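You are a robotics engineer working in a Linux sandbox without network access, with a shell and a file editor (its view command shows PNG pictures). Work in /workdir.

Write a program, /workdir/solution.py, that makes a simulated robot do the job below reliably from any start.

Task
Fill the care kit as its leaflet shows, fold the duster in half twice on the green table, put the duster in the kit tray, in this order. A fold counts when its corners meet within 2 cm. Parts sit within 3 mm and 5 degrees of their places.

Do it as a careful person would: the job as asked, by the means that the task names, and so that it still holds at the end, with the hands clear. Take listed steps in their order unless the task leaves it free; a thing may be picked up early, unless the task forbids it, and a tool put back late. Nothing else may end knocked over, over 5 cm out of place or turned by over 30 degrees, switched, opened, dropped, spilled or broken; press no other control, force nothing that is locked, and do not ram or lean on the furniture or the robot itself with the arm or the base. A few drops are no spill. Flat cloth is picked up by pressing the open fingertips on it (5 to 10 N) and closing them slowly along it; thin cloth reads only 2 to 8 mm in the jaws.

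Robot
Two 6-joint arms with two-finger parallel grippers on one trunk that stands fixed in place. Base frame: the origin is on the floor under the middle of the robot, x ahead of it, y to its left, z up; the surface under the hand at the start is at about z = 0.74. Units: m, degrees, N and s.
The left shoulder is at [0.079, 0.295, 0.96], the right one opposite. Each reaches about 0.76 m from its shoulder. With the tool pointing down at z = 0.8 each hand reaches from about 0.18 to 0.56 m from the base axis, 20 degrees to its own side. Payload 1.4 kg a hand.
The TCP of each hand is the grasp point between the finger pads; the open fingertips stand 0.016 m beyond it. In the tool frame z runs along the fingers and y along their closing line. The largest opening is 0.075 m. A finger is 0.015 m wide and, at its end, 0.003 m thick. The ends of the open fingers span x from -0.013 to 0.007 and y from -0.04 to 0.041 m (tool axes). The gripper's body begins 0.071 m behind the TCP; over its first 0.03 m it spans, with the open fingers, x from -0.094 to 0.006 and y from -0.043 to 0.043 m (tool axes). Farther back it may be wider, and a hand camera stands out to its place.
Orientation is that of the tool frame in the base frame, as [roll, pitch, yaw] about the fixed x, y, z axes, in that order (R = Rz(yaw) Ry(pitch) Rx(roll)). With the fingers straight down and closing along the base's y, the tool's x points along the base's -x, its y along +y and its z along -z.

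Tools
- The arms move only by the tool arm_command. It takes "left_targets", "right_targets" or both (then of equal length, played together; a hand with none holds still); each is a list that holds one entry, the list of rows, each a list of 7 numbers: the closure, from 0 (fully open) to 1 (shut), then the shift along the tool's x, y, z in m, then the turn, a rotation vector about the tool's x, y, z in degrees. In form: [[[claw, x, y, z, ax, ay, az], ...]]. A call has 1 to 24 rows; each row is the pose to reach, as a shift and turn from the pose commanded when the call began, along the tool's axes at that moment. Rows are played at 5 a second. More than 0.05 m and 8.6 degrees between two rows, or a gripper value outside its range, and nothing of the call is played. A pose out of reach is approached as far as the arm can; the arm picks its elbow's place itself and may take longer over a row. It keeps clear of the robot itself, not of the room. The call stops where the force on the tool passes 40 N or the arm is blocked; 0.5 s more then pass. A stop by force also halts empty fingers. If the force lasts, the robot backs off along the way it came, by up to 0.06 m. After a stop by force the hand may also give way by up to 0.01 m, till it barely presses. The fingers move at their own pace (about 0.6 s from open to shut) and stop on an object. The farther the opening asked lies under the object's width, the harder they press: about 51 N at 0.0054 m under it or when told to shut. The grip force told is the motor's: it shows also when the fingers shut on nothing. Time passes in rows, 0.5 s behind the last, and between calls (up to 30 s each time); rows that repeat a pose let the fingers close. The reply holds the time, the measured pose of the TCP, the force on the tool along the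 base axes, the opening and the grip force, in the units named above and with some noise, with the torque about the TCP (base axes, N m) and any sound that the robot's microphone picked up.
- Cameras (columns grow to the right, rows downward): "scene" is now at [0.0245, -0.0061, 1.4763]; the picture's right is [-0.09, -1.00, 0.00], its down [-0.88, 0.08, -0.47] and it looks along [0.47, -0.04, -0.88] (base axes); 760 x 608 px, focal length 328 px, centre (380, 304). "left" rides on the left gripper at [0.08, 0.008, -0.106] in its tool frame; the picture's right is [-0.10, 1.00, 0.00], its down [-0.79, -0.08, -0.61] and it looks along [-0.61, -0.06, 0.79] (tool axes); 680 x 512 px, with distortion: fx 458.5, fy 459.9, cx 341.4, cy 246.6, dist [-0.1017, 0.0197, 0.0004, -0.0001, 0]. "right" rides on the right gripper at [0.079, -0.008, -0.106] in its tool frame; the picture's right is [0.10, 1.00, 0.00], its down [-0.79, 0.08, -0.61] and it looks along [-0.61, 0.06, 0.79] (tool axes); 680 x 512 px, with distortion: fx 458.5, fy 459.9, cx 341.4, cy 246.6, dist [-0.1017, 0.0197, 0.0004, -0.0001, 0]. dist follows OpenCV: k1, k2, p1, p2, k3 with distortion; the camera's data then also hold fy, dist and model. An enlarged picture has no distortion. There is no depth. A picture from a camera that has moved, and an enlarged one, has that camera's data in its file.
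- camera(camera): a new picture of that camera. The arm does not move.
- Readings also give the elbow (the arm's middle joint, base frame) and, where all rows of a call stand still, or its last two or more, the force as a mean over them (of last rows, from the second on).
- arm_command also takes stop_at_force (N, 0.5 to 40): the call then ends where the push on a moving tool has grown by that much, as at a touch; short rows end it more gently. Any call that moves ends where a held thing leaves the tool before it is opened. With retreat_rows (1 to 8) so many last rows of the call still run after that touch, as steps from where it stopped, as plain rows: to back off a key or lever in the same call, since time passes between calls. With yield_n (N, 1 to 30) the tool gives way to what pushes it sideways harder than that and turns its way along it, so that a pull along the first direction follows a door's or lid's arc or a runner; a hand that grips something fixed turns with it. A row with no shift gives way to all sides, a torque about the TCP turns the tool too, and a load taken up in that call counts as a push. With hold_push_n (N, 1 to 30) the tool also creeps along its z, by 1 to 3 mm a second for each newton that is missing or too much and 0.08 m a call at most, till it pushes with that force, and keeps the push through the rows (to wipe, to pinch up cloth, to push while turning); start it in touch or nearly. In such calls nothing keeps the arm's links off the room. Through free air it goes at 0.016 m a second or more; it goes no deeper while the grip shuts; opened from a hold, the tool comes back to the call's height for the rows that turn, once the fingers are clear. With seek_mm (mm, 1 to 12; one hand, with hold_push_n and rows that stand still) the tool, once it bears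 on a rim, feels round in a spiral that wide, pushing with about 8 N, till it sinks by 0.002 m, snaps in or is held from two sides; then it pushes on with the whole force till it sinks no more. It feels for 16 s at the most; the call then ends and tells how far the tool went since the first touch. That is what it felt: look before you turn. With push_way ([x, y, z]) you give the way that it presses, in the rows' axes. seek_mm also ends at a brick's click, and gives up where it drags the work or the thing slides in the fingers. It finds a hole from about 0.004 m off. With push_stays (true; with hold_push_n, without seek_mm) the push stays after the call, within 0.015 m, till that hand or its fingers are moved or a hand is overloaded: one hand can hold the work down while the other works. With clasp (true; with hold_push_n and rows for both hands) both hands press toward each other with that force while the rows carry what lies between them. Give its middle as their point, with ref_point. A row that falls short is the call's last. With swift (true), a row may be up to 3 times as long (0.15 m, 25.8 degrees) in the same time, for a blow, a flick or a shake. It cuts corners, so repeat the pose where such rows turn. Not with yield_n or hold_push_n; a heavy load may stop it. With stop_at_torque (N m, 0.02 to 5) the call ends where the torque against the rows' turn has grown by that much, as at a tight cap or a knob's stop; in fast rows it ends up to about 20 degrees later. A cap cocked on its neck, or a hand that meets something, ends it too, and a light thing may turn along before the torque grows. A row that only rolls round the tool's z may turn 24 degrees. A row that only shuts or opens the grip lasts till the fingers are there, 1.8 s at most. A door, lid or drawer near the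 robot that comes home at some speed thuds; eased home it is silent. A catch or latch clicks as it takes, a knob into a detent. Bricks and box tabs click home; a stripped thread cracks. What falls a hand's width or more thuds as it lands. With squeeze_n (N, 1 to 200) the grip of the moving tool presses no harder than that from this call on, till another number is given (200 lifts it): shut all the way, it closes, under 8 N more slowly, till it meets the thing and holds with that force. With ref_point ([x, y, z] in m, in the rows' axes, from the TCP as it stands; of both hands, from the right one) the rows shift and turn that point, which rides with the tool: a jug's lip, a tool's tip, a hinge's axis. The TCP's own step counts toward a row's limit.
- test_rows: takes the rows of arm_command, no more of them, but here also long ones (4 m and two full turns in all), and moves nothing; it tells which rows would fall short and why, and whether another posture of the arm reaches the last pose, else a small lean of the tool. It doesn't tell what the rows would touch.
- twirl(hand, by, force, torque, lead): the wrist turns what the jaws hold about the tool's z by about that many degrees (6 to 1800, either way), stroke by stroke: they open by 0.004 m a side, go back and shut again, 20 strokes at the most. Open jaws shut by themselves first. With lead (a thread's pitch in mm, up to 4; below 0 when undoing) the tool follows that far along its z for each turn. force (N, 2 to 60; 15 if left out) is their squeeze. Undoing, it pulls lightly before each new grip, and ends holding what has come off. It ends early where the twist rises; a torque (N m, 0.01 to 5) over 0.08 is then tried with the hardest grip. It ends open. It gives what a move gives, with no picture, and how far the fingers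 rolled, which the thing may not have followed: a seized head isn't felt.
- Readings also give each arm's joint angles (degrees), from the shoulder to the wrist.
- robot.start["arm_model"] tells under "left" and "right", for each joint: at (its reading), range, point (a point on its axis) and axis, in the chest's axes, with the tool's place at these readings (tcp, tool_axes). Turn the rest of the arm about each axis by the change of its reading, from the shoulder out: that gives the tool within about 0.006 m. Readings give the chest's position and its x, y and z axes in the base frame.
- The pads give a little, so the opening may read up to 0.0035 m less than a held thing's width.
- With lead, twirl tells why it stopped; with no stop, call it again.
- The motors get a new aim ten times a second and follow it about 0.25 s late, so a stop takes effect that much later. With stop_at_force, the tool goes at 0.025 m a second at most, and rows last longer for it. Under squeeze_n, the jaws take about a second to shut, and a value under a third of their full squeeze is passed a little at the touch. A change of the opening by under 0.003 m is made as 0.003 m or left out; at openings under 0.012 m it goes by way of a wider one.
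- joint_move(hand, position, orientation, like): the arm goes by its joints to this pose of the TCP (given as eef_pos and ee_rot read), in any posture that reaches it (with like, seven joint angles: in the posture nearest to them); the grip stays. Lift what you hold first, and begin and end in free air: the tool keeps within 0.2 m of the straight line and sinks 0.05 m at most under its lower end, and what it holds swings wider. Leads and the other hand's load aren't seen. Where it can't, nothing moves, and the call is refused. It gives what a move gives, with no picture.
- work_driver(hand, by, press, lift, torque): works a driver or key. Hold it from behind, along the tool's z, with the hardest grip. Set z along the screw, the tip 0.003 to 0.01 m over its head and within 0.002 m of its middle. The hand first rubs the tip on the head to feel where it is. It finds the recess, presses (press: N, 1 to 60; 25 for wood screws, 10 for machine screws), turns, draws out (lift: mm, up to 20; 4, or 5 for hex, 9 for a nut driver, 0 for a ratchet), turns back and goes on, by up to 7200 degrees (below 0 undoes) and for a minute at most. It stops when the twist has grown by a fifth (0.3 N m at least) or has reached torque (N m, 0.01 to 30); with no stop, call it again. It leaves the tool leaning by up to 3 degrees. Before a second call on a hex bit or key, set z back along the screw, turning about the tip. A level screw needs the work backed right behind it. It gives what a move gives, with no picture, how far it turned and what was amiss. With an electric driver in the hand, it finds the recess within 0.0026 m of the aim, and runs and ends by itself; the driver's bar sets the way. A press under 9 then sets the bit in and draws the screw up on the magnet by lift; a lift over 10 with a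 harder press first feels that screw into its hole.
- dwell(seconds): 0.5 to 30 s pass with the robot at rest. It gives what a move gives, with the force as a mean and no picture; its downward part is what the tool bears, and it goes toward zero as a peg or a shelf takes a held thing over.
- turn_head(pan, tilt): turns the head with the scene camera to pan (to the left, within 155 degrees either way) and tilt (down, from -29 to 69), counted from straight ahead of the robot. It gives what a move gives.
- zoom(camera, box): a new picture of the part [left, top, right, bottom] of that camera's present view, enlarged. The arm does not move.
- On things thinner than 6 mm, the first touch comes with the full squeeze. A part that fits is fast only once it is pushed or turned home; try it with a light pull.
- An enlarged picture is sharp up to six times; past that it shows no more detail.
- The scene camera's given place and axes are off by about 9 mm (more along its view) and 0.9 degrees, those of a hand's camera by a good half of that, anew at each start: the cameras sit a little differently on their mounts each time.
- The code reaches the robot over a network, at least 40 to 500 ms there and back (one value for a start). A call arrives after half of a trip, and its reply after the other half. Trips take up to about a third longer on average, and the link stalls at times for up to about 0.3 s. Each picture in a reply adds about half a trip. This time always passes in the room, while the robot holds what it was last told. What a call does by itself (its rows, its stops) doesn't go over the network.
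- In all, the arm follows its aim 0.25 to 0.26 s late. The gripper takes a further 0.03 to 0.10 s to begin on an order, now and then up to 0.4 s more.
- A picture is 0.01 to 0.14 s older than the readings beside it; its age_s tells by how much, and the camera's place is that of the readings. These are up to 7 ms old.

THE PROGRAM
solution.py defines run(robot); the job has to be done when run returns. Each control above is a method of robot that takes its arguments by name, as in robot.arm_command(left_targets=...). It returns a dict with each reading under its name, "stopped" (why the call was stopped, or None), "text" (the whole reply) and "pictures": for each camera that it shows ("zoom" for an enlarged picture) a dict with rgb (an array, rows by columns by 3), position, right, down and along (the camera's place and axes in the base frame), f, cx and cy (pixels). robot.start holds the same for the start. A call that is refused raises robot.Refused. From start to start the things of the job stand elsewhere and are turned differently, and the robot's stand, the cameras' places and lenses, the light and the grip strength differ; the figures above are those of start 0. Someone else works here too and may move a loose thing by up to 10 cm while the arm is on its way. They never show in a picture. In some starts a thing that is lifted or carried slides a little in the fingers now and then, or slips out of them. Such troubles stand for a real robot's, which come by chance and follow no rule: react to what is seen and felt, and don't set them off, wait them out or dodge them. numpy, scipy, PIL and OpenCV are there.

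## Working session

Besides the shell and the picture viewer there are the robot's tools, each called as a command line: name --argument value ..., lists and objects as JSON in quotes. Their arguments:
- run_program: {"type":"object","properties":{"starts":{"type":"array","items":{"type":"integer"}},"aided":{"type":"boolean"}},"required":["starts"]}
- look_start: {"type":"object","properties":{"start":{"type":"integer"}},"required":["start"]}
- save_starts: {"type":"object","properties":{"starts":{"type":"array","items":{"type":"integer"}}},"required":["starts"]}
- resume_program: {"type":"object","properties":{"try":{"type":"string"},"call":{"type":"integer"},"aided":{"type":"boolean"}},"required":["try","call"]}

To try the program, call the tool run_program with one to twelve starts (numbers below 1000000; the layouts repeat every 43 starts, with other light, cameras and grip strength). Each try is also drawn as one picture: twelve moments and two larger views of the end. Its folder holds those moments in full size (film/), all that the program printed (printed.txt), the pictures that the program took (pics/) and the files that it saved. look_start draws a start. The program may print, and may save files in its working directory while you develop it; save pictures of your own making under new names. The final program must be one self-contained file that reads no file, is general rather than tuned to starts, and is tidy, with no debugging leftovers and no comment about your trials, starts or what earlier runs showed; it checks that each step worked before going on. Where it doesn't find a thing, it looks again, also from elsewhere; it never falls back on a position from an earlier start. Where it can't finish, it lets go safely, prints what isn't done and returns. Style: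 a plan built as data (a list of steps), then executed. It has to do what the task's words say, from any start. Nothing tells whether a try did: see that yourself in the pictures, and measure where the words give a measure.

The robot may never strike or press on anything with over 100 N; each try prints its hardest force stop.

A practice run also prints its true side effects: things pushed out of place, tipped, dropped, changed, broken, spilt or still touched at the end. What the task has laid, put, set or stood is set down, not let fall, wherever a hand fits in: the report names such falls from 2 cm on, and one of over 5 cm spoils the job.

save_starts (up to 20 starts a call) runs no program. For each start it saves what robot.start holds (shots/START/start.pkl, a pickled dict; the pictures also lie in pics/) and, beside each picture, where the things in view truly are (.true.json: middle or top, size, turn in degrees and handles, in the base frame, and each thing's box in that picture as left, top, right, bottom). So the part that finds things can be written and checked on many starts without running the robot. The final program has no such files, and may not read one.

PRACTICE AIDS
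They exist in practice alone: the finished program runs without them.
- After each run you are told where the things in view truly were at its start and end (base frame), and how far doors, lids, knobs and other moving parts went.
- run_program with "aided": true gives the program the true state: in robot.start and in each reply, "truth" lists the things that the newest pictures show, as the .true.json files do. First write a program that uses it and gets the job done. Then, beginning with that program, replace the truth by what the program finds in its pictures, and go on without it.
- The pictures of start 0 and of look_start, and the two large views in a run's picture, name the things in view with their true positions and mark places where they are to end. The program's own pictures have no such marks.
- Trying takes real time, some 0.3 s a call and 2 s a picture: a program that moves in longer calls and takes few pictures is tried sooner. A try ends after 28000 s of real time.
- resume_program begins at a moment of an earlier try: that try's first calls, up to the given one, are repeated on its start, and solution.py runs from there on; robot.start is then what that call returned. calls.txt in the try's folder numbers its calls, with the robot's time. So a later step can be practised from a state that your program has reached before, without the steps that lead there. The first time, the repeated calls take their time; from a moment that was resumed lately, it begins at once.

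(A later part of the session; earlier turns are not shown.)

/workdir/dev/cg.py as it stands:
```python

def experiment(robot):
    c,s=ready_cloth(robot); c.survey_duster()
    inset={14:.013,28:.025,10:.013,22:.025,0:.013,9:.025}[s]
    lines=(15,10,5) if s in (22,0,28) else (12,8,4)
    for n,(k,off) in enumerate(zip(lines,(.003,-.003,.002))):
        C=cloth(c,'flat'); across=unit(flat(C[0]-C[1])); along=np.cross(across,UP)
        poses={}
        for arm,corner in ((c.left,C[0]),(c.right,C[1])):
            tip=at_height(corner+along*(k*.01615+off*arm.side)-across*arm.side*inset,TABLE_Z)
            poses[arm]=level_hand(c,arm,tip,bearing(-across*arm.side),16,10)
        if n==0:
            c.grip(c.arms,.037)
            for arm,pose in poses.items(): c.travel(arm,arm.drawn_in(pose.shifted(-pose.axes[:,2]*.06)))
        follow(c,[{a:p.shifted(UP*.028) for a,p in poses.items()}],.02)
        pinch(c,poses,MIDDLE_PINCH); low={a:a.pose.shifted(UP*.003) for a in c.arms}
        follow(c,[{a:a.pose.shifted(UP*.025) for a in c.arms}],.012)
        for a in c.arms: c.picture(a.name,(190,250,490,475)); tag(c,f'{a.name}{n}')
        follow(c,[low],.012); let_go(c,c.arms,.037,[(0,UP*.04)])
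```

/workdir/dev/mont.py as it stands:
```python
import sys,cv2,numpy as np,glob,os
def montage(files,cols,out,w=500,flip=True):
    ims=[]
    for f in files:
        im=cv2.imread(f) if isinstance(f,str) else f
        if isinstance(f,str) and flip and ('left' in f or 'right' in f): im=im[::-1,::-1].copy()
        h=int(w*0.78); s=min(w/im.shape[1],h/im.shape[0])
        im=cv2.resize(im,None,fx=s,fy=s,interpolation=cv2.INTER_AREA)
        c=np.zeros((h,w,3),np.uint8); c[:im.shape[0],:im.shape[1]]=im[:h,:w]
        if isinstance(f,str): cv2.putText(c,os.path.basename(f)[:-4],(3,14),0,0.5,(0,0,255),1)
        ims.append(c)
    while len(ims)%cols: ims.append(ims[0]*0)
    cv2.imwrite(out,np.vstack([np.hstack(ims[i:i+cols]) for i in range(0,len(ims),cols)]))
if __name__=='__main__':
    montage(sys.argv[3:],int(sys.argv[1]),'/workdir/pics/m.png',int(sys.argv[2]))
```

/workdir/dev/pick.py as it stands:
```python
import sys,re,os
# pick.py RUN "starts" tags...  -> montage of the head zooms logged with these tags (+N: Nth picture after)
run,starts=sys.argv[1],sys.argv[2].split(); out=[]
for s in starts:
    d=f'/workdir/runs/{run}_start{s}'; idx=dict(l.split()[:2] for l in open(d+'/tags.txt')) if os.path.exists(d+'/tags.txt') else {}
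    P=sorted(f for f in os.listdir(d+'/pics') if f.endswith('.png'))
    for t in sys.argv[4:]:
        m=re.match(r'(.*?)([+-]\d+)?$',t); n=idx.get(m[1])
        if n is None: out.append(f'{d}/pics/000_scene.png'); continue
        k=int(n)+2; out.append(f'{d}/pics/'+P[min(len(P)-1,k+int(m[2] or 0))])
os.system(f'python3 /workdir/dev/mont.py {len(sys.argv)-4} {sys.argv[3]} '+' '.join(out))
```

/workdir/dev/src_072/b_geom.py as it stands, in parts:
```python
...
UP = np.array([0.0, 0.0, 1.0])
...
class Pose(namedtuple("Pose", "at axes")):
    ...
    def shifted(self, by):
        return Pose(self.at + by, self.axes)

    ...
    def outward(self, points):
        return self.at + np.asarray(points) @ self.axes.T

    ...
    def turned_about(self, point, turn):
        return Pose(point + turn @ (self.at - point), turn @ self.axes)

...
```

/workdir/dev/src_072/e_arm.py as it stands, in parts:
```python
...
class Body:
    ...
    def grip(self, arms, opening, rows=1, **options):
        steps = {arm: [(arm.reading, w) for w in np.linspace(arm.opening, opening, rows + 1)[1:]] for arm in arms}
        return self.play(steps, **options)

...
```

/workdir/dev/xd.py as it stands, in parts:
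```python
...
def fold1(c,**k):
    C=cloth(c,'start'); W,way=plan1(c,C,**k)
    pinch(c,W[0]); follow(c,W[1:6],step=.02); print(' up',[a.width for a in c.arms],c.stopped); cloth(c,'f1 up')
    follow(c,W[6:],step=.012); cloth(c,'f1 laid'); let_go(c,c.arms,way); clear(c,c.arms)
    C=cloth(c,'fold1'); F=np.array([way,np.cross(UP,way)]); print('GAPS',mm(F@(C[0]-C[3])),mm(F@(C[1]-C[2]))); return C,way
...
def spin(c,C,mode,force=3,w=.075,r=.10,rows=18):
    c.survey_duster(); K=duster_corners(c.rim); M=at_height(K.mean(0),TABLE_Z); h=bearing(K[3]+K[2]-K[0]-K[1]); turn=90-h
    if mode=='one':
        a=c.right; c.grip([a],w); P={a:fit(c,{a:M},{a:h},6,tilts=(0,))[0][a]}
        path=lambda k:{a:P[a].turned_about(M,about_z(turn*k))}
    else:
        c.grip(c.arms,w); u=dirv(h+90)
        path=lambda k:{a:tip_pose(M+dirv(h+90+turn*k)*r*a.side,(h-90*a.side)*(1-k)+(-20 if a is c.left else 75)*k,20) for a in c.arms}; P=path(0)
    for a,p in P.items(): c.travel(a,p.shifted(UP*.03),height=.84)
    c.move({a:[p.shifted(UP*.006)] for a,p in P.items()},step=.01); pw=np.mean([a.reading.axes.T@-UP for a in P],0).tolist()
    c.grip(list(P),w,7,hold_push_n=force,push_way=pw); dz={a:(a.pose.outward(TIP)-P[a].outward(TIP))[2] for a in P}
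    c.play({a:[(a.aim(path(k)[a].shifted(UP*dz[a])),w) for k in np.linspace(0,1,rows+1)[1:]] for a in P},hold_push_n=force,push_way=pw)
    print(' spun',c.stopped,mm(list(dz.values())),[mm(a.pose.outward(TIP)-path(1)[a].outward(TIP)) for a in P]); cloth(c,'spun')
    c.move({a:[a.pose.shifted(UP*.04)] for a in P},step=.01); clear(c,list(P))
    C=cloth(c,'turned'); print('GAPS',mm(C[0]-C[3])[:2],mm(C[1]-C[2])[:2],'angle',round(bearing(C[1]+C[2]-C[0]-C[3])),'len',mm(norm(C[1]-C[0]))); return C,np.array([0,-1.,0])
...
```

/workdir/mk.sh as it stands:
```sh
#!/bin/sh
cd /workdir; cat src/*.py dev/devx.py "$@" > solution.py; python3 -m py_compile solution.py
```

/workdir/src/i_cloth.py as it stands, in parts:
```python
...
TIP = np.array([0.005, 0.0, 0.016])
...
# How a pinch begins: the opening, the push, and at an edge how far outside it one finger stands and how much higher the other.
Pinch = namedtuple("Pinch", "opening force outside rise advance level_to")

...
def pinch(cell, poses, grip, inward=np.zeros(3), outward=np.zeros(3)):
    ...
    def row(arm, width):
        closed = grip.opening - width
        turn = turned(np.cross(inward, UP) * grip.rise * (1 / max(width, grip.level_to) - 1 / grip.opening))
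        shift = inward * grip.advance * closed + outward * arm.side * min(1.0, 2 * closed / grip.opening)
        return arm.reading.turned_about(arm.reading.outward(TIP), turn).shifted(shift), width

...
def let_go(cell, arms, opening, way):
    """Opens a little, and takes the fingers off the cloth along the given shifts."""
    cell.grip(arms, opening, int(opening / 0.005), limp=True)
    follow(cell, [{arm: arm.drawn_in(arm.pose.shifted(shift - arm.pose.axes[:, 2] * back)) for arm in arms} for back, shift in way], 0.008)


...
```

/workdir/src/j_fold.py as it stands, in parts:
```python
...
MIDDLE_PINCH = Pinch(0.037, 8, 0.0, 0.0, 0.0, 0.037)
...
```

```bash
cd /workdir; for s in 14 10 0 28 22 9; do echo == $s; grep -v "bore\|^real" runs/106_start$s/log.txt | cut -c1-120; done; python3 dev/pick.py 106 "14 10 0 28 22 9" 230 left0 right0 left1 right1 left2 right2
```

```text
== 14
   pinch [('[0,0,0]', 0.0, 44, 1), ('[3,3,-1]', 1.6, 56, 1)]
   pinch [('[2,0,-1]', 1.8, 56, 6), ('[3,1,-3]', 1.6, 56, 6)]
   pinch [('[0,0,-1]', 1.6, 47, 9), ('[1,2,-3]', 1.9, 38, 8)]
== 10
   pinch [('[-5,0,1]', 0.0, 45, 9), ('[4,2,-2]', 1.9, 58, 7)]
   pinch [('[2,-1,1]', 1.9, 58, 6), ('[0,2,-1]', 1.9, 57, 2)]
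   pinch [('[1,1,1]', 1.9, 28, 7), ('[0,0,-1]', 1.9, 44, 7)]
== 0
   pinch [('[7,-1,0]', 0.0, 39, 8), ('[2,1,-2]', 1.5, 51, 7)]
   pinch [('[2,0,0]', 1.8, 51, 6), ('[-1,-1,-1]', 1.8, 51, 7)]
   pinch [('[1,-1,-1]', 1.5, 51, 8), ('[2,2,-1]', 1.8, 51, 7)]
== 28
   pinch [('[2,-2,1]', 1.8, 60, 8), ('[2,2,-1]', 1.7, 60, 7)]
   pinch [('[5,-1,1]', 1.8, 60, 9), ('[0,0,-2]', 1.7, 61, 7)]
   pinch [('[2,-2,1]', 1.4, 60, 7), ('[0,0,-1]', 1.8, 60, 8)]
== 22
   pinch [('[1,-2,1]', 1.7, 56, 8), ('[3,3,-1]', 1.7, 56, 6)]
   pinch [('[6,-2,2]', 2.0, 56, 7), ('[5,2,0]', 1.7, 57, 7)]
   pinch [('[3,-3,2]', 1.0, 56, 7), ('[-2,3,0]', 1.7, 56, 10)]
== 9
   pinch [('[0,0,0]', 1.8, 58, 9), ('[5,4,-1]', 1.6, 58, 3)]
   pinch [('[6,0,0]', 1.8, 58, 8), ('[1,2,-1]', 1.8, 58, 5)]
   pinch [('[0,0,0]', 1.8, 58, 8), ('[0,2,-1]', 1.8, 58, 6)]
```

View /workdir/pics/m.png

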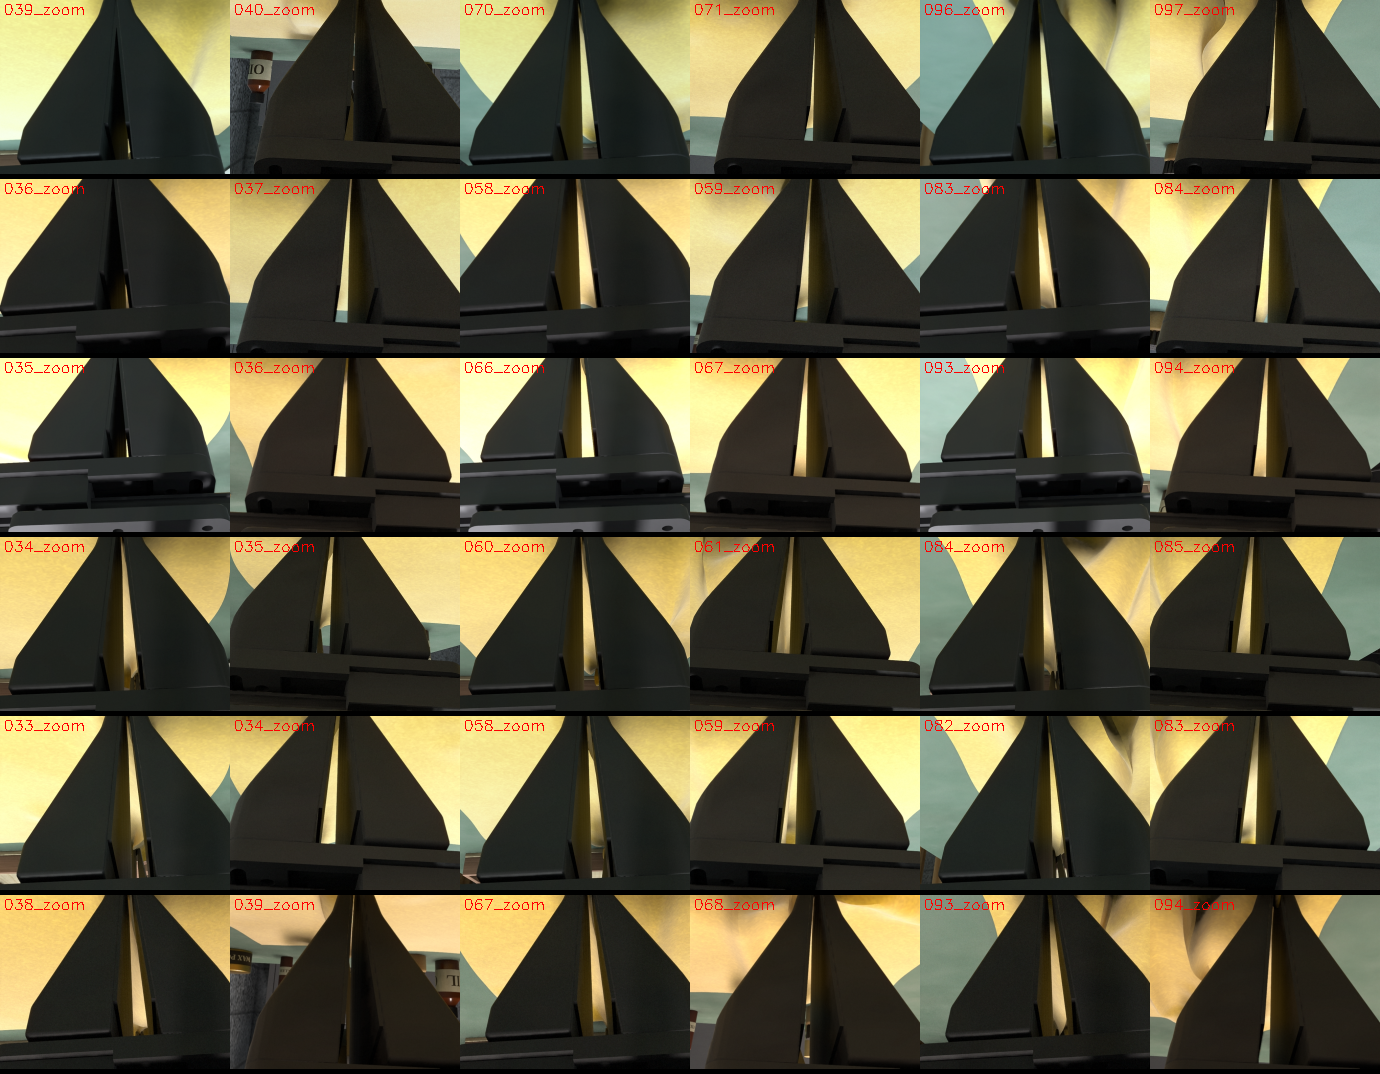

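```bash
cd /workdir && sed -i 's/(190,250,490,475)/(190,120,490,320)/; s/{14:.013,28:.025,10:.013,22:.025,0:.013,9:.025}/{14:.019,28:.025,10:.019,22:.025,0:.019,9:.025}/; s/lines=(15,10,5) if s in (22,0,28) else (12,8,4)/lines=(14,10,6) if s in (22,0,28) else (12,8,4)/; s/(.003,-.003,.002)/(-.003,.003,-.004)/' dev/cg.py && ./mk.sh dev/ka.py dev/cb.py dev/cg.py
```

```text
(no output)
```

run_program --starts '[14,10,0,28,22,9]' --aided true

```text
start 14: the program ran to its end; ended at 108 s after 96 calls; force stops 0; side effects: none; picture: runs/107_start14/film.png
truly, at the start (base frame, m): polish tin middle [0.423, 0.418, 0.755], turned 28.0 degrees; oil bottle middle [0.679, 0.383, 0.779], turned -144.0 degrees; buffing brush middle [0.544, 0.39, 0.759], turned 39.0 degrees; filler stick middle [0.738, 0.304, 0.765], turned 170.0 degrees; filler stick middle [0.523, 0.318, 0.765], turned 159.0 degrees; duster middle [0.537, 0.109, 0.74], its own corners [[0.358, 0.264, 0.741], [0.383, -0.058, 0.741], [0.705, -0.04, 0.741], [0.68, 0.282, 0.741]], 100% lying open; green table top [0.635, 0.03, 0.74], turned -90.0 degrees; kit tray top [0.489, -0.236, 0.745], turned -90.0 degrees; kit tray middle [0.53, -0.236, 0.753], turned -90.0 degrees
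truly, at the end (base frame, m): polish tin middle [0.423, 0.418, 0.755], turned 28.0 degrees; oil bottle middle [0.679, 0.383, 0.779], turned -144.0 degrees; buffing brush middle [0.544, 0.39, 0.759], turned 39.0 degrees; filler stick middle [0.738, 0.304, 0.765], turned 170.0 degrees; filler stick middle [0.523, 0.318, 0.765], turned 159.0 degrees; duster middle [0.548, 0.115, 0.744], its own corners [[0.436, 0.281, 0.741], [0.427, -0.033, 0.741], [0.687, -0.042, 0.741], [0.664, 0.28, 0.741]], 80% lying open; green table top [0.635, 0.03, 0.74], turned -90.0 degrees; kit tray middle [0.53, -0.236, 0.753], turned -90.0 degrees; care kit leaflet middle [0.836, -0.138, 0.873], turned -91.0 degrees

start 10: the program ran to its end; ended at 90 s after 76 calls; force stops 0; side effects: none; picture: runs/107_start10/film.png
truly, at the start (base frame, m): polish tin middle [0.428, 0.342, 0.755], turned -80.0 degrees; oil bottle middle [0.648, 0.422, 0.779], turned -50.0 degrees; buffing brush middle [0.514, 0.308, 0.759], turned -131.0 degrees; filler stick middle [0.561, 0.388, 0.765], turned 73.0 degrees; filler stick middle [0.338, 0.396, 0.765], turned 82.0 degrees; duster middle [0.489, 0.084, 0.74], its own corners [[0.312, 0.242, 0.741], [0.333, -0.081, 0.741], [0.655, -0.067, 0.741], [0.635, 0.256, 0.741]], 100% lying open; green table top [0.585, 0.03, 0.74], turned -90.0 degrees; kit tray top [0.439, -0.236, 0.745], turned -90.0 degrees; kit tray middle [0.48, -0.236, 0.753], turned -90.0 degrees
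truly, at the end (base frame, m): polish tin middle [0.428, 0.342, 0.755], turned -80.0 degrees; oil bottle middle [0.648, 0.422, 0.779], turned -50.0 degrees; buffing brush middle [0.514, 0.308, 0.759], turned -131.0 degrees; filler stick middle [0.561, 0.388, 0.765], turned 73.0 degrees; filler stick middle [0.338, 0.396, 0.765], turned 82.0 degrees; duster middle [0.496, 0.085, 0.743], its own corners [[0.383, 0.257, 0.741], [0.359, -0.065, 0.741], [0.628, -0.076, 0.741], [0.624, 0.247, 0.741]], 84% lying open; green table top [0.585, 0.03, 0.74], turned -90.0 degrees; kit tray top [0.439, -0.236, 0.745], turned -90.0 degrees; kit tray middle [0.48, -0.236, 0.753], turned -90.0 degrees; care kit leaflet middle [0.785, -0.152, 0.873], turned -93.0 degrees

start 0: the program ran to its end; ended at 97 s after 78 calls; force stops 0; side effects: none; picture: runs/107_start0/film.png
truly, at the start (base frame, m): polish tin middle [0.356, 0.335, 0.755], turned 120.0 degrees; oil bottle middle [0.445, 0.283, 0.779], turned 68.0 degrees; buffing brush middle [0.637, 0.288, 0.759], turned 42.0 degrees; filler stick middle [0.701, 0.227, 0.765], turned -64.0 degrees; filler stick middle [0.264, 0.264, 0.765], turned -78.0 degrees; duster middle [0.423, 0.032, 0.74], its own corners [[0.253, 0.196, 0.741], [0.262, -0.128, 0.741], [0.585, -0.125, 0.741], [0.576, 0.198, 0.741]], 100% lying open; green table top [0.535, -0.02, 0.74], turned -90.0 degrees; kit tray top [0.389, -0.286, 0.745], turned -90.0 degrees; kit tray middle [0.43, -0.286, 0.753], turned -90.0 degrees
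truly, at the end (base frame, m): polish tin middle [0.356, 0.335, 0.755], turned 120.0 degrees; oil bottle middle [0.445, 0.283, 0.779], turned 68.0 degrees; buffing brush middle [0.637, 0.288, 0.759], turned 42.0 degrees; filler stick middle [0.701, 0.227, 0.765], turned -64.0 degrees; filler stick middle [0.264, 0.264, 0.765], turned -78.0 degrees; duster middle [0.445, 0.04, 0.743], its own corners [[0.31, 0.205, 0.741], [0.305, -0.117, 0.741], [0.583, -0.115, 0.741], [0.572, 0.206, 0.741]], 87% lying open; green table top [0.535, -0.02, 0.74], turned -90.0 degrees; kit tray top [0.389, -0.286, 0.745], turned -90.0 degrees; kit tray middle [0.43, -0.286, 0.753], turned -90.0 degrees; care kit leaflet middle [0.737, -0.172, 0.873], turned -89.0 degrees

start 28: the program ran to its end; ended at 91 s after 79 calls; force stops 0; side effects: none; picture: runs/107_start28/film.png
truly, at the start (base frame, m): polish tin middle [0.632, 0.287, 0.755], turned 166.0 degrees; oil bottle middle [0.336, 0.251, 0.779], turned -75.0 degrees; buffing brush middle [0.282, 0.401, 0.759], turned -177.0 degrees; filler stick middle [0.551, 0.331, 0.765], turned 133.0 degrees; filler stick middle [0.334, 0.373, 0.765], turned -18.0 degrees; duster middle [0.435, 0.049, 0.74], its own corners [[0.238, 0.181, 0.741], [0.303, -0.136, 0.741], [0.621, -0.077, 0.741], [0.556, 0.239, 0.741]], 100% lying open; green table top [0.535, -0.02, 0.74], turned -90.0 degrees; kit tray top [0.389, -0.286, 0.745], turned -90.0 degrees; kit tray middle [0.43, -0.286, 0.753], turned -90.0 degrees
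truly, at the end (base frame, m): polish tin middle [0.632, 0.287, 0.755], turned 166.0 degrees; oil bottle middle [0.336, 0.251, 0.779], turned -75.0 degrees; buffing brush middle [0.282, 0.401, 0.759], turned -177.0 degrees; filler stick middle [0.551, 0.331, 0.765], turned 133.0 degrees; filler stick middle [0.334, 0.373, 0.765], turned -18.0 degrees; duster middle [0.463, 0.06, 0.744], its own corners [[0.34, 0.216, 0.741], [0.355, -0.103, 0.741], [0.604, -0.079, 0.741], [0.548, 0.239, 0.741]], 74% lying open; green table top [0.535, -0.02, 0.74], turned -90.0 degrees; kit tray top [0.389, -0.286, 0.745], turned -90.0 degrees; kit tray middle [0.43, -0.286, 0.753], turned -90.0 degrees; care kit leaflet middle [0.734, -0.212, 0.873], turned -90.0 degrees

start 22: the program ran to its end; ended at 99 s after 69 calls; force stops 0; side effects: none; picture: runs/107_start22/film.png
truly, at the start (base frame, m): polish tin middle [0.339, 0.359, 0.755], turned -154.0 degrees; oil bottle middle [0.567, 0.349, 0.779], turned 108.0 degrees; buffing brush middle [0.57, 0.228, 0.759], turned -84.0 degrees; filler stick middle [0.458, 0.405, 0.765], turned 178.0 degrees; filler stick middle [0.417, 0.304, 0.765], turned 162.0 degrees; duster middle [0.378, 0.077, 0.74], its own corners [[0.201, 0.235, 0.741], [0.221, -0.088, 0.741], [0.544, -0.074, 0.741], [0.524, 0.248, 0.741]], 100% lying open; green table top [0.485, 0.03, 0.74], turned -90.0 degrees; kit tray top [0.339, -0.236, 0.745], turned -90.0 degrees; kit tray middle [0.38, -0.236, 0.753], turned -90.0 degrees; care kit leaflet middle [0.682, -0.091, 0.873], turned -87.0 degrees
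truly, at the end (base frame, m): polish tin middle [0.339, 0.359, 0.755], turned -154.0 degrees; oil bottle middle [0.567, 0.349, 0.779], turned 108.0 degrees; buffing brush middle [0.57, 0.228, 0.759], turned -84.0 degrees; filler stick middle [0.458, 0.405, 0.765], turned 178.0 degrees; filler stick middle [0.417, 0.304, 0.765], turned 162.0 degrees; duster middle [0.397, 0.08, 0.744], its own corners [[0.268, 0.245, 0.741], [0.268, -0.07, 0.741], [0.526, -0.079, 0.741], [0.521, 0.244, 0.741]], 82% lying open; green table top [0.485, 0.03, 0.74], turned -90.0 degrees; kit tray top [0.339, -0.236, 0.745], turned -90.0 degrees; kit tray middle [0.38, -0.236, 0.753], turned -90.0 degrees; care kit leaflet middle [0.682, -0.091, 0.873], turned -87.0 degrees

start 9: the program ran to its end; ended at 108 s after 77 calls; force stops 0; side effects: none; picture: runs/107_start9/film.png
truly, at the start (base frame, m): polish tin middle [0.685, 0.394, 0.755], turned -11.0 degrees; oil bottle middle [0.376, 0.381, 0.779], turned -39.0 degrees; buffing brush middle [0.436, 0.351, 0.759], turned -90.0 degrees; filler stick middle [0.611, 0.43, 0.765], turned 170.0 degrees; filler stick middle [0.433, 0.45, 0.765], turned 130.0 degrees; duster middle [0.51, 0.149, 0.74], its own corners [[0.331, 0.304, 0.741], [0.356, -0.019, 0.741], [0.679, 0.001, 0.741], [0.653, 0.323, 0.741]], 100% lying open; green table top [0.585, 0.08, 0.74], turned -90.0 degrees; kit tray top [0.439, -0.186, 0.745], turned -90.0 degrees; kit tray middle [0.48, -0.186, 0.753], turned -90.0 degrees
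truly, at the end (base frame, m): polish tin middle [0.685, 0.394, 0.755], turned -11.0 degrees; oil bottle middle [0.376, 0.381, 0.779], turned -39.0 degrees; buffing brush middle [0.436, 0.351, 0.759], turned -90.0 degrees; filler stick middle [0.433, 0.45, 0.765], turned 130.0 degrees; duster middle [0.515, 0.157, 0.743], its own corners [[0.386, 0.322, 0.749], [0.38, 0.014, 0.741], [0.657, 0.003, 0.741], [0.638, 0.324, 0.741]], 85% lying open; green table top [0.585, 0.08, 0.74], turned -90.0 degrees; kit tray middle [0.48, -0.186, 0.753], turned -90.0 degrees; care kit leaflet middle [0.783, -0.083, 0.873], turned -89.0 degrees
```

```bash
cd /workdir; for s in 14 10 0 28 22 9; do echo == $s; grep -v "bore\|^real" runs/107_start$s/log.txt | cut -c1-120; done; python3 dev/pick.py 107 "14 10 0 28 22 9" 230 left0 right0 left1 right1 left2 right2
```

```text
== 14
   pinch [('[4,-1,-1]', 1.6, 56, 7), ('[4,4,-2]', 1.6, 56, 5)]
   pinch [('[0,-1,-1]', 1.5, 56, 8), ('[2,3,-3]', 1.9, 56, 4)]
   pinch [('[0,-1,-1]', 2.1, 56, 7), ('[2,2,-2]', 0.0, 44, 6)]
== 10
   pinch [('[4,0,1]', 1.9, 54, 8), ('[3,2,-2]', 1.9, 58, 4)]
   pinch [('[1,-2,1]', 1.5, 58, 9), ('[0,0,-1]', 1.9, 58, 6)]
   pinch [('[3,-1,1]', 2.2, 58, 8), ('[0,0,-1]', 0.0, 46, 5)]
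== 0
   pinch [('[4,0,0]', 1.8, 51, 4), ('[3,2,-2]', 2.0, 51, 5)]
   pinch [('[1,-1,-1]', 1.5, 51, 8), ('[0,0,-2]', 1.8, 42, 9)]
   pinch [('[1,0,0]', 2.0, 21, 2), ('[-1,0,-1]', 0.0, 1, 3)]
== 28
   pinch [('[4,-2,1]', 1.8, 60, 7), ('[0,0,-2]', 1.7, 60, 6)]
   pinch [('[2,-1,1]', 2.0, 60, 7), ('[1,0,-2]', 1.7, 60, 7)]
   pinch [('[7,-2,1]', 2.3, 59, 7), ('[1,1,-2]', 1.7, 60, 7)]
== 22
   pinch [('[5,-1,1]', 1.7, 56, 8), ('[0,2,-1]', 1.7, 56, 7)]
   pinch [('[2,-2,2]', 1.7, 56, 9), ('[5,3,0]', 1.7, 56, 5)]
   pinch [('[6,-2,2]', 2.0, 31, 9), ('[3,1,0]', 2.0, 42, 6)]
== 9
   pinch [('[3,-1,0]', 1.8, 58, 9), ('[6,4,-1]', 0.0, 44, 4)]
   pinch [('[0,1,0]', 1.8, 58, 7), ('[3,1,-1]', 1.6, 58, 4)]
   pinch [('[1,0,0]', 1.5, 58, 8), ('[1,3,-1]', 1.8, 58, 4)]
```

View /workdir/pics/m.png

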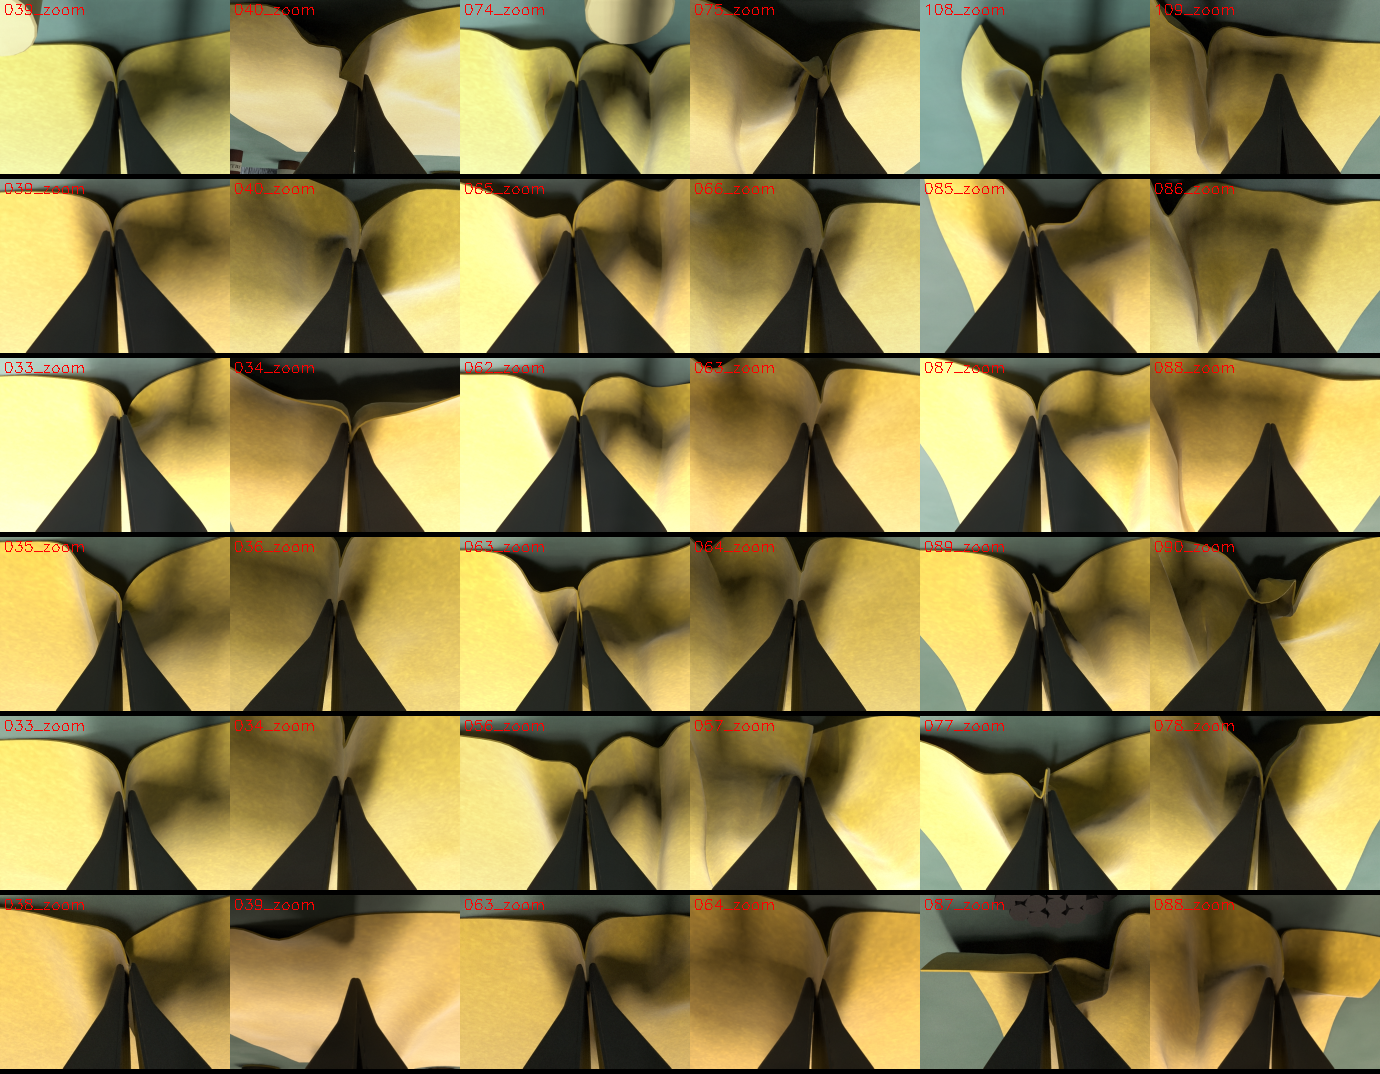

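```bash
cd /workdir; python3 - <<'EOF'
s=open('src/i_cloth.py').read()
s=s.replace('"opening force outside rise advance level_to")','"opening force outside rise advance level_to ease_at", defaults=[0.0])')
s=s.replace("        return arm.reading.turned_about(arm.reading.outward(TIP), turn).shifted(shift), width","        return arm.reading.turned_about(arm.reading.outward(TIP), turn).shifted(shift + UP * 0.003 * (width < grip.ease_at)), width")
open('src/i_cloth.py','w').write(s)
s=open('dev/cg.py').read()
s=s.replace("inset={14:.019,28:.025,10:.019,22:.025,0:.019,9:.025}[s]","inset=.023; w,e={14:(.041,0),28:(.041,0),10:(.041,.013),22:(.041,.013),0:(.045,.017),9:(.045,.017)}[s]; G=MIDDLE_PINCH._replace(opening=w,level_to=w,ease_at=e)")
s=s.replace("c.grip(c.arms,.037)","c.grip(c.arms,w)").replace("poses,MIDDLE_PINCH)","poses,G)").replace("let_go(c,c.arms,.037","let_go(c,c.arms,w").replace("(-.003,.003,-.004)","(-.003,.004,-.004)").replace("(14,10,6) if s in (22,0,28) else (12,8,4)","(14,9,4) if s in (22,0,28) else (12,8,4)")
open('dev/cg.py','w').write(s)
EOF
./mk.sh dev/ka.py dev/cb.py dev/cg.py
```

```text
(no output)
```

run_program --starts '[14,28,10,22,0,9]' --aided true

```text
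start 14: the program ran to its end; ended at 107 s after 88 calls; force stops 0; side effects: none; picture: runs/108_start14/film.png
truly, at the start (base frame, m): polish tin middle [0.423, 0.418, 0.755], turned 28.0 degrees; oil bottle middle [0.679, 0.383, 0.779], turned -144.0 degrees; buffing brush middle [0.544, 0.39, 0.759], turned 39.0 degrees; filler stick middle [0.738, 0.304, 0.765], turned 170.0 degrees; filler stick middle [0.523, 0.318, 0.765], turned 159.0 degrees; duster middle [0.537, 0.109, 0.74], its own corners [[0.358, 0.264, 0.741], [0.383, -0.058, 0.741], [0.705, -0.04, 0.741], [0.68, 0.282, 0.741]], 100% lying open; green table top [0.635, 0.03, 0.74], turned -90.0 degrees; kit tray top [0.489, -0.236, 0.745], turned -90.0 degrees; kit tray middle [0.53, -0.236, 0.753], turned -90.0 degrees
truly, at the end (base frame, m): polish tin middle [0.423, 0.418, 0.755], turned 28.0 degrees; oil bottle middle [0.679, 0.383, 0.779], turned -144.0 degrees; buffing brush middle [0.544, 0.39, 0.759], turned 39.0 degrees; filler stick middle [0.738, 0.304, 0.765], turned 170.0 degrees; filler stick middle [0.523, 0.318, 0.765], turned 159.0 degrees; duster middle [0.549, 0.112, 0.744], its own corners [[0.412, 0.263, 0.741], [0.443, -0.049, 0.743], [0.691, -0.039, 0.741], [0.667, 0.283, 0.741]], 81% lying open; green table top [0.635, 0.03, 0.74], turned -90.0 degrees; kit tray middle [0.53, -0.236, 0.753], turned -90.0 degrees; care kit leaflet middle [0.836, -0.138, 0.873], turned -91.0 degrees

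start 28: the program ran to its end; ended at 96 s after 78 calls; force stops 0; side effects: none; picture: runs/108_start28/film.png
truly, at the start (base frame, m): polish tin middle [0.632, 0.287, 0.755], turned 166.0 degrees; oil bottle middle [0.336, 0.251, 0.779], turned -75.0 degrees; buffing brush middle [0.282, 0.401, 0.759], turned -177.0 degrees; filler stick middle [0.551, 0.331, 0.765], turned 133.0 degrees; filler stick middle [0.334, 0.373, 0.765], turned -18.0 degrees; duster middle [0.435, 0.049, 0.74], its own corners [[0.238, 0.181, 0.741], [0.303, -0.136, 0.741], [0.621, -0.077, 0.741], [0.556, 0.239, 0.741]], 100% lying open; green table top [0.535, -0.02, 0.74], turned -90.0 degrees; kit tray top [0.389, -0.286, 0.745], turned -90.0 degrees; kit tray middle [0.43, -0.286, 0.753], turned -90.0 degrees
truly, at the end (base frame, m): polish tin middle [0.632, 0.287, 0.755], turned 166.0 degrees; oil bottle middle [0.336, 0.251, 0.779], turned -75.0 degrees; buffing brush middle [0.282, 0.401, 0.759], turned -177.0 degrees; filler stick middle [0.551, 0.331, 0.765], turned 133.0 degrees; filler stick middle [0.334, 0.373, 0.765], turned -18.0 degrees; duster middle [0.447, 0.053, 0.744], its own corners [[0.287, 0.188, 0.741], [0.361, -0.124, 0.741], [0.605, -0.08, 0.741], [0.543, 0.238, 0.741]], 82% lying open; green table top [0.535, -0.02, 0.74], turned -90.0 degrees; kit tray top [0.389, -0.286, 0.745], turned -90.0 degrees; kit tray middle [0.43, -0.286, 0.753], turned -90.0 degrees; care kit leaflet middle [0.734, -0.212, 0.873], turned -90.0 degrees

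start 10: the program ran to its end; ended at 93 s after 80 calls; force stops 0; side effects: none; picture: runs/108_start10/film.png
truly, at the start (base frame, m): polish tin middle [0.428, 0.342, 0.755], turned -80.0 degrees; oil bottle middle [0.648, 0.422, 0.779], turned -50.0 degrees; buffing brush middle [0.514, 0.308, 0.759], turned -131.0 degrees; filler stick middle [0.561, 0.388, 0.765], turned 73.0 degrees; filler stick middle [0.338, 0.396, 0.765], turned 82.0 degrees; duster middle [0.489, 0.084, 0.74], its own corners [[0.312, 0.242, 0.741], [0.333, -0.081, 0.741], [0.655, -0.067, 0.741], [0.635, 0.256, 0.741]], 100% lying open; green table top [0.585, 0.03, 0.74], turned -90.0 degrees; kit tray top [0.439, -0.236, 0.745], turned -90.0 degrees; kit tray middle [0.48, -0.236, 0.753], turned -90.0 degrees
truly, at the end (base frame, m): polish tin middle [0.428, 0.342, 0.755], turned -80.0 degrees; oil bottle middle [0.648, 0.422, 0.779], turned -50.0 degrees; buffing brush middle [0.514, 0.308, 0.759], turned -131.0 degrees; filler stick middle [0.561, 0.388, 0.765], turned 73.0 degrees; filler stick middle [0.338, 0.396, 0.765], turned 82.0 degrees; duster middle [0.502, 0.092, 0.743], its own corners [[0.373, 0.252, 0.741], [0.393, -0.069, 0.741], [0.643, -0.063, 0.741], [0.622, 0.26, 0.741]], 82% lying open; green table top [0.585, 0.03, 0.74], turned -90.0 degrees; kit tray top [0.439, -0.236, 0.745], turned -90.0 degrees; kit tray middle [0.48, -0.236, 0.753], turned -90.0 degrees; care kit leaflet middle [0.785, -0.152, 0.873], turned -93.0 degrees

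start 22: the program ran to its end; ended at 98 s after 77 calls; force stops 0; side effects: none; picture: runs/108_start22/film.png
truly, at the start (base frame, m): polish tin middle [0.339, 0.359, 0.755], turned -154.0 degrees; oil bottle middle [0.567, 0.349, 0.779], turned 108.0 degrees; buffing brush middle [0.57, 0.228, 0.759], turned -84.0 degrees; filler stick middle [0.458, 0.405, 0.765], turned 178.0 degrees; filler stick middle [0.417, 0.304, 0.765], turned 162.0 degrees; duster middle [0.378, 0.077, 0.74], its own corners [[0.201, 0.235, 0.741], [0.221, -0.088, 0.741], [0.544, -0.074, 0.741], [0.524, 0.248, 0.741]], 100% lying open; green table top [0.485, 0.03, 0.74], turned -90.0 degrees; kit tray top [0.339, -0.236, 0.745], turned -90.0 degrees; kit tray middle [0.38, -0.236, 0.753], turned -90.0 degrees; care kit leaflet middle [0.682, -0.091, 0.873], turned -87.0 degrees
truly, at the end (base frame, m): polish tin middle [0.339, 0.359, 0.755], turned -154.0 degrees; oil bottle middle [0.567, 0.349, 0.779], turned 108.0 degrees; buffing brush middle [0.57, 0.228, 0.759], turned -84.0 degrees; filler stick middle [0.417, 0.304, 0.765], turned 162.0 degrees; duster middle [0.39, 0.081, 0.744], its own corners [[0.251, 0.238, 0.741], [0.285, -0.069, 0.741], [0.528, -0.074, 0.741], [0.508, 0.248, 0.741]], 80% lying open; green table top [0.485, 0.03, 0.74], turned -90.0 degrees; kit tray top [0.339, -0.236, 0.745], turned -90.0 degrees; kit tray middle [0.38, -0.236, 0.753], turned -90.0 degrees; care kit leaflet middle [0.682, -0.091, 0.873], turned -87.0 degrees

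start 0: the program ran to its end; ended at 95 s after 78 calls; force stops 0; side effects: none; picture: runs/108_start0/film.png
truly, at the start (base frame, m): polish tin middle [0.356, 0.335, 0.755], turned 120.0 degrees; oil bottle middle [0.445, 0.283, 0.779], turned 68.0 degrees; buffing brush middle [0.637, 0.288, 0.759], turned 42.0 degrees; filler stick middle [0.701, 0.227, 0.765], turned -64.0 degrees; filler stick middle [0.264, 0.264, 0.765], turned -78.0 degrees; duster middle [0.423, 0.032, 0.74], its own corners [[0.253, 0.196, 0.741], [0.262, -0.128, 0.741], [0.585, -0.125, 0.741], [0.576, 0.198, 0.741]], 100% lying open; green table top [0.535, -0.02, 0.74], turned -90.0 degrees; kit tray top [0.389, -0.286, 0.745], turned -90.0 degrees; kit tray middle [0.43, -0.286, 0.753], turned -90.0 degrees
truly, at the end (base frame, m): polish tin middle [0.356, 0.335, 0.755], turned 120.0 degrees; oil bottle middle [0.445, 0.283, 0.779], turned 68.0 degrees; buffing brush middle [0.637, 0.288, 0.759], turned 42.0 degrees; filler stick middle [0.701, 0.227, 0.765], turned -64.0 degrees; filler stick middle [0.264, 0.264, 0.765], turned -78.0 degrees; duster middle [0.436, 0.034, 0.744], its own corners [[0.308, 0.197, 0.741], [0.326, -0.122, 0.741], [0.57, -0.123, 0.741], [0.553, 0.199, 0.741]], 79% lying open; green table top [0.535, -0.02, 0.74], turned -90.0 degrees; kit tray top [0.389, -0.286, 0.745], turned -90.0 degrees; kit tray middle [0.43, -0.286, 0.753], turned -90.0 degrees; care kit leaflet middle [0.737, -0.172, 0.873], turned -89.0 degrees

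start 9: the program ran to its end; ended at 110 s after 75 calls; force stops 0; side effects: none; picture: runs/108_start9/film.png
truly, at the start (base frame, m): polish tin middle [0.685, 0.394, 0.755], turned -11.0 degrees; oil bottle middle [0.376, 0.381, 0.779], turned -39.0 degrees; buffing brush middle [0.436, 0.351, 0.759], turned -90.0 degrees; filler stick middle [0.611, 0.43, 0.765], turned 170.0 degrees; filler stick middle [0.433, 0.45, 0.765], turned 130.0 degrees; duster middle [0.51, 0.149, 0.74], its own corners [[0.331, 0.304, 0.741], [0.356, -0.019, 0.741], [0.679, 0.001, 0.741], [0.653, 0.323, 0.741]], 100% lying open; green table top [0.585, 0.08, 0.74], turned -90.0 degrees; kit tray top [0.439, -0.186, 0.745], turned -90.0 degrees; kit tray middle [0.48, -0.186, 0.753], turned -90.0 degrees
truly, at the end (base frame, m): polish tin middle [0.685, 0.394, 0.755], turned -11.0 degrees; oil bottle middle [0.376, 0.381, 0.779], turned -39.0 degrees; buffing brush middle [0.436, 0.351, 0.759], turned -90.0 degrees; filler stick middle [0.433, 0.45, 0.765], turned 130.0 degrees; duster middle [0.52, 0.154, 0.744], its own corners [[0.396, 0.312, 0.741], [0.416, -0.007, 0.741], [0.664, 0.006, 0.741], [0.627, 0.327, 0.741]], 79% lying open; green table top [0.585, 0.08, 0.74], turned -90.0 degrees; kit tray middle [0.48, -0.186, 0.753], turned -90.0 degrees; care kit leaflet middle [0.783, -0.083, 0.873], turned -89.0 degrees
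```

```bash
cd /workdir; for s in 14 28 10 22 0 9; do echo == $s; grep -v "bore\|^real" runs/108_start$s/log.txt | cut -c1-120; done; python3 dev/pick.py 108 "14 28 10 22 0 9" 230 left0 right0 left1 right1 left2 right2
```

```text
== 14
   pinch [('[7,-1,-1]', 1.8, 56, 7), ('[6,3,-2]', 1.6, 56, 6)]
   pinch [('[2,-1,0]', 1.5, 56, 2), ('[1,1,-1]', 1.6, 56, 1)]
   pinch [('[3,0,0]', 1.9, 56, 1), ('[1,1,-1]', 1.6, 56, 1)]
== 28
   pinch [('[4,0,1]', 1.8, 61, 6), ('[1,0,-1]', 1.7, 60, 5)]
   pinch [('[1,-1,1]', 1.4, 22, 1), ('[1,1,-1]', 2.0, 19, 3)]
   pinch [('[1,0,1]', 1.8, 60, 10), ('[0,-1,-1]', 1.8, 60, 8)]
== 10
   pinch [('[5,0,2]', 1.9, 58, 5), ('[3,2,0]', 1.1, 58, 1)]
   pinch [('[0,0,2]', 1.5, 59, 4), ('[1,1,-1]', 1.9, 57, 4)]
   pinch [('[1,0,2]', 1.9, 58, 1), ('[1,1,-1]', 1.9, 58, 3)]
== 22
   pinch [('[2,-2,3]', 1.7, 56, 1), ('[-1,1,0]', 1.7, 56, 3)]
   pinch [('[3,0,3]', 1.3, 56, 0), ('[1,1,1]', 1.7, 56, 1)]
   pinch [('[0,0,3]', 1.7, 56, 0), ('[1,1,1]', 1.7, 56, 0)]
== 0
   pinch [('[2,0,1]', 1.8, 51, 1), ('[2,1,0]', 1.8, 51, 2)]
   pinch [('[0,-1,1]', 1.8, 51, -1), ('[2,0,0]', 1.8, 51, 1)]
   pinch [('[0,-1,0]', 2.0, 50, 0), ('[1,-1,-1]', 1.8, 51, 4)]
== 9
   pinch [('[1,1,1]', 1.8, 58, 2), ('[1,1,0]', 1.6, 58, 2)]
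   pinch [('[-1,0,1]', 1.8, 58, 4), ('[2,2,0]', 1.6, 58, 4)]
   pinch [('[1,0,0]', 1.8, 58, 5), ('[1,1,-1]', 1.8, 58, 4)]
```

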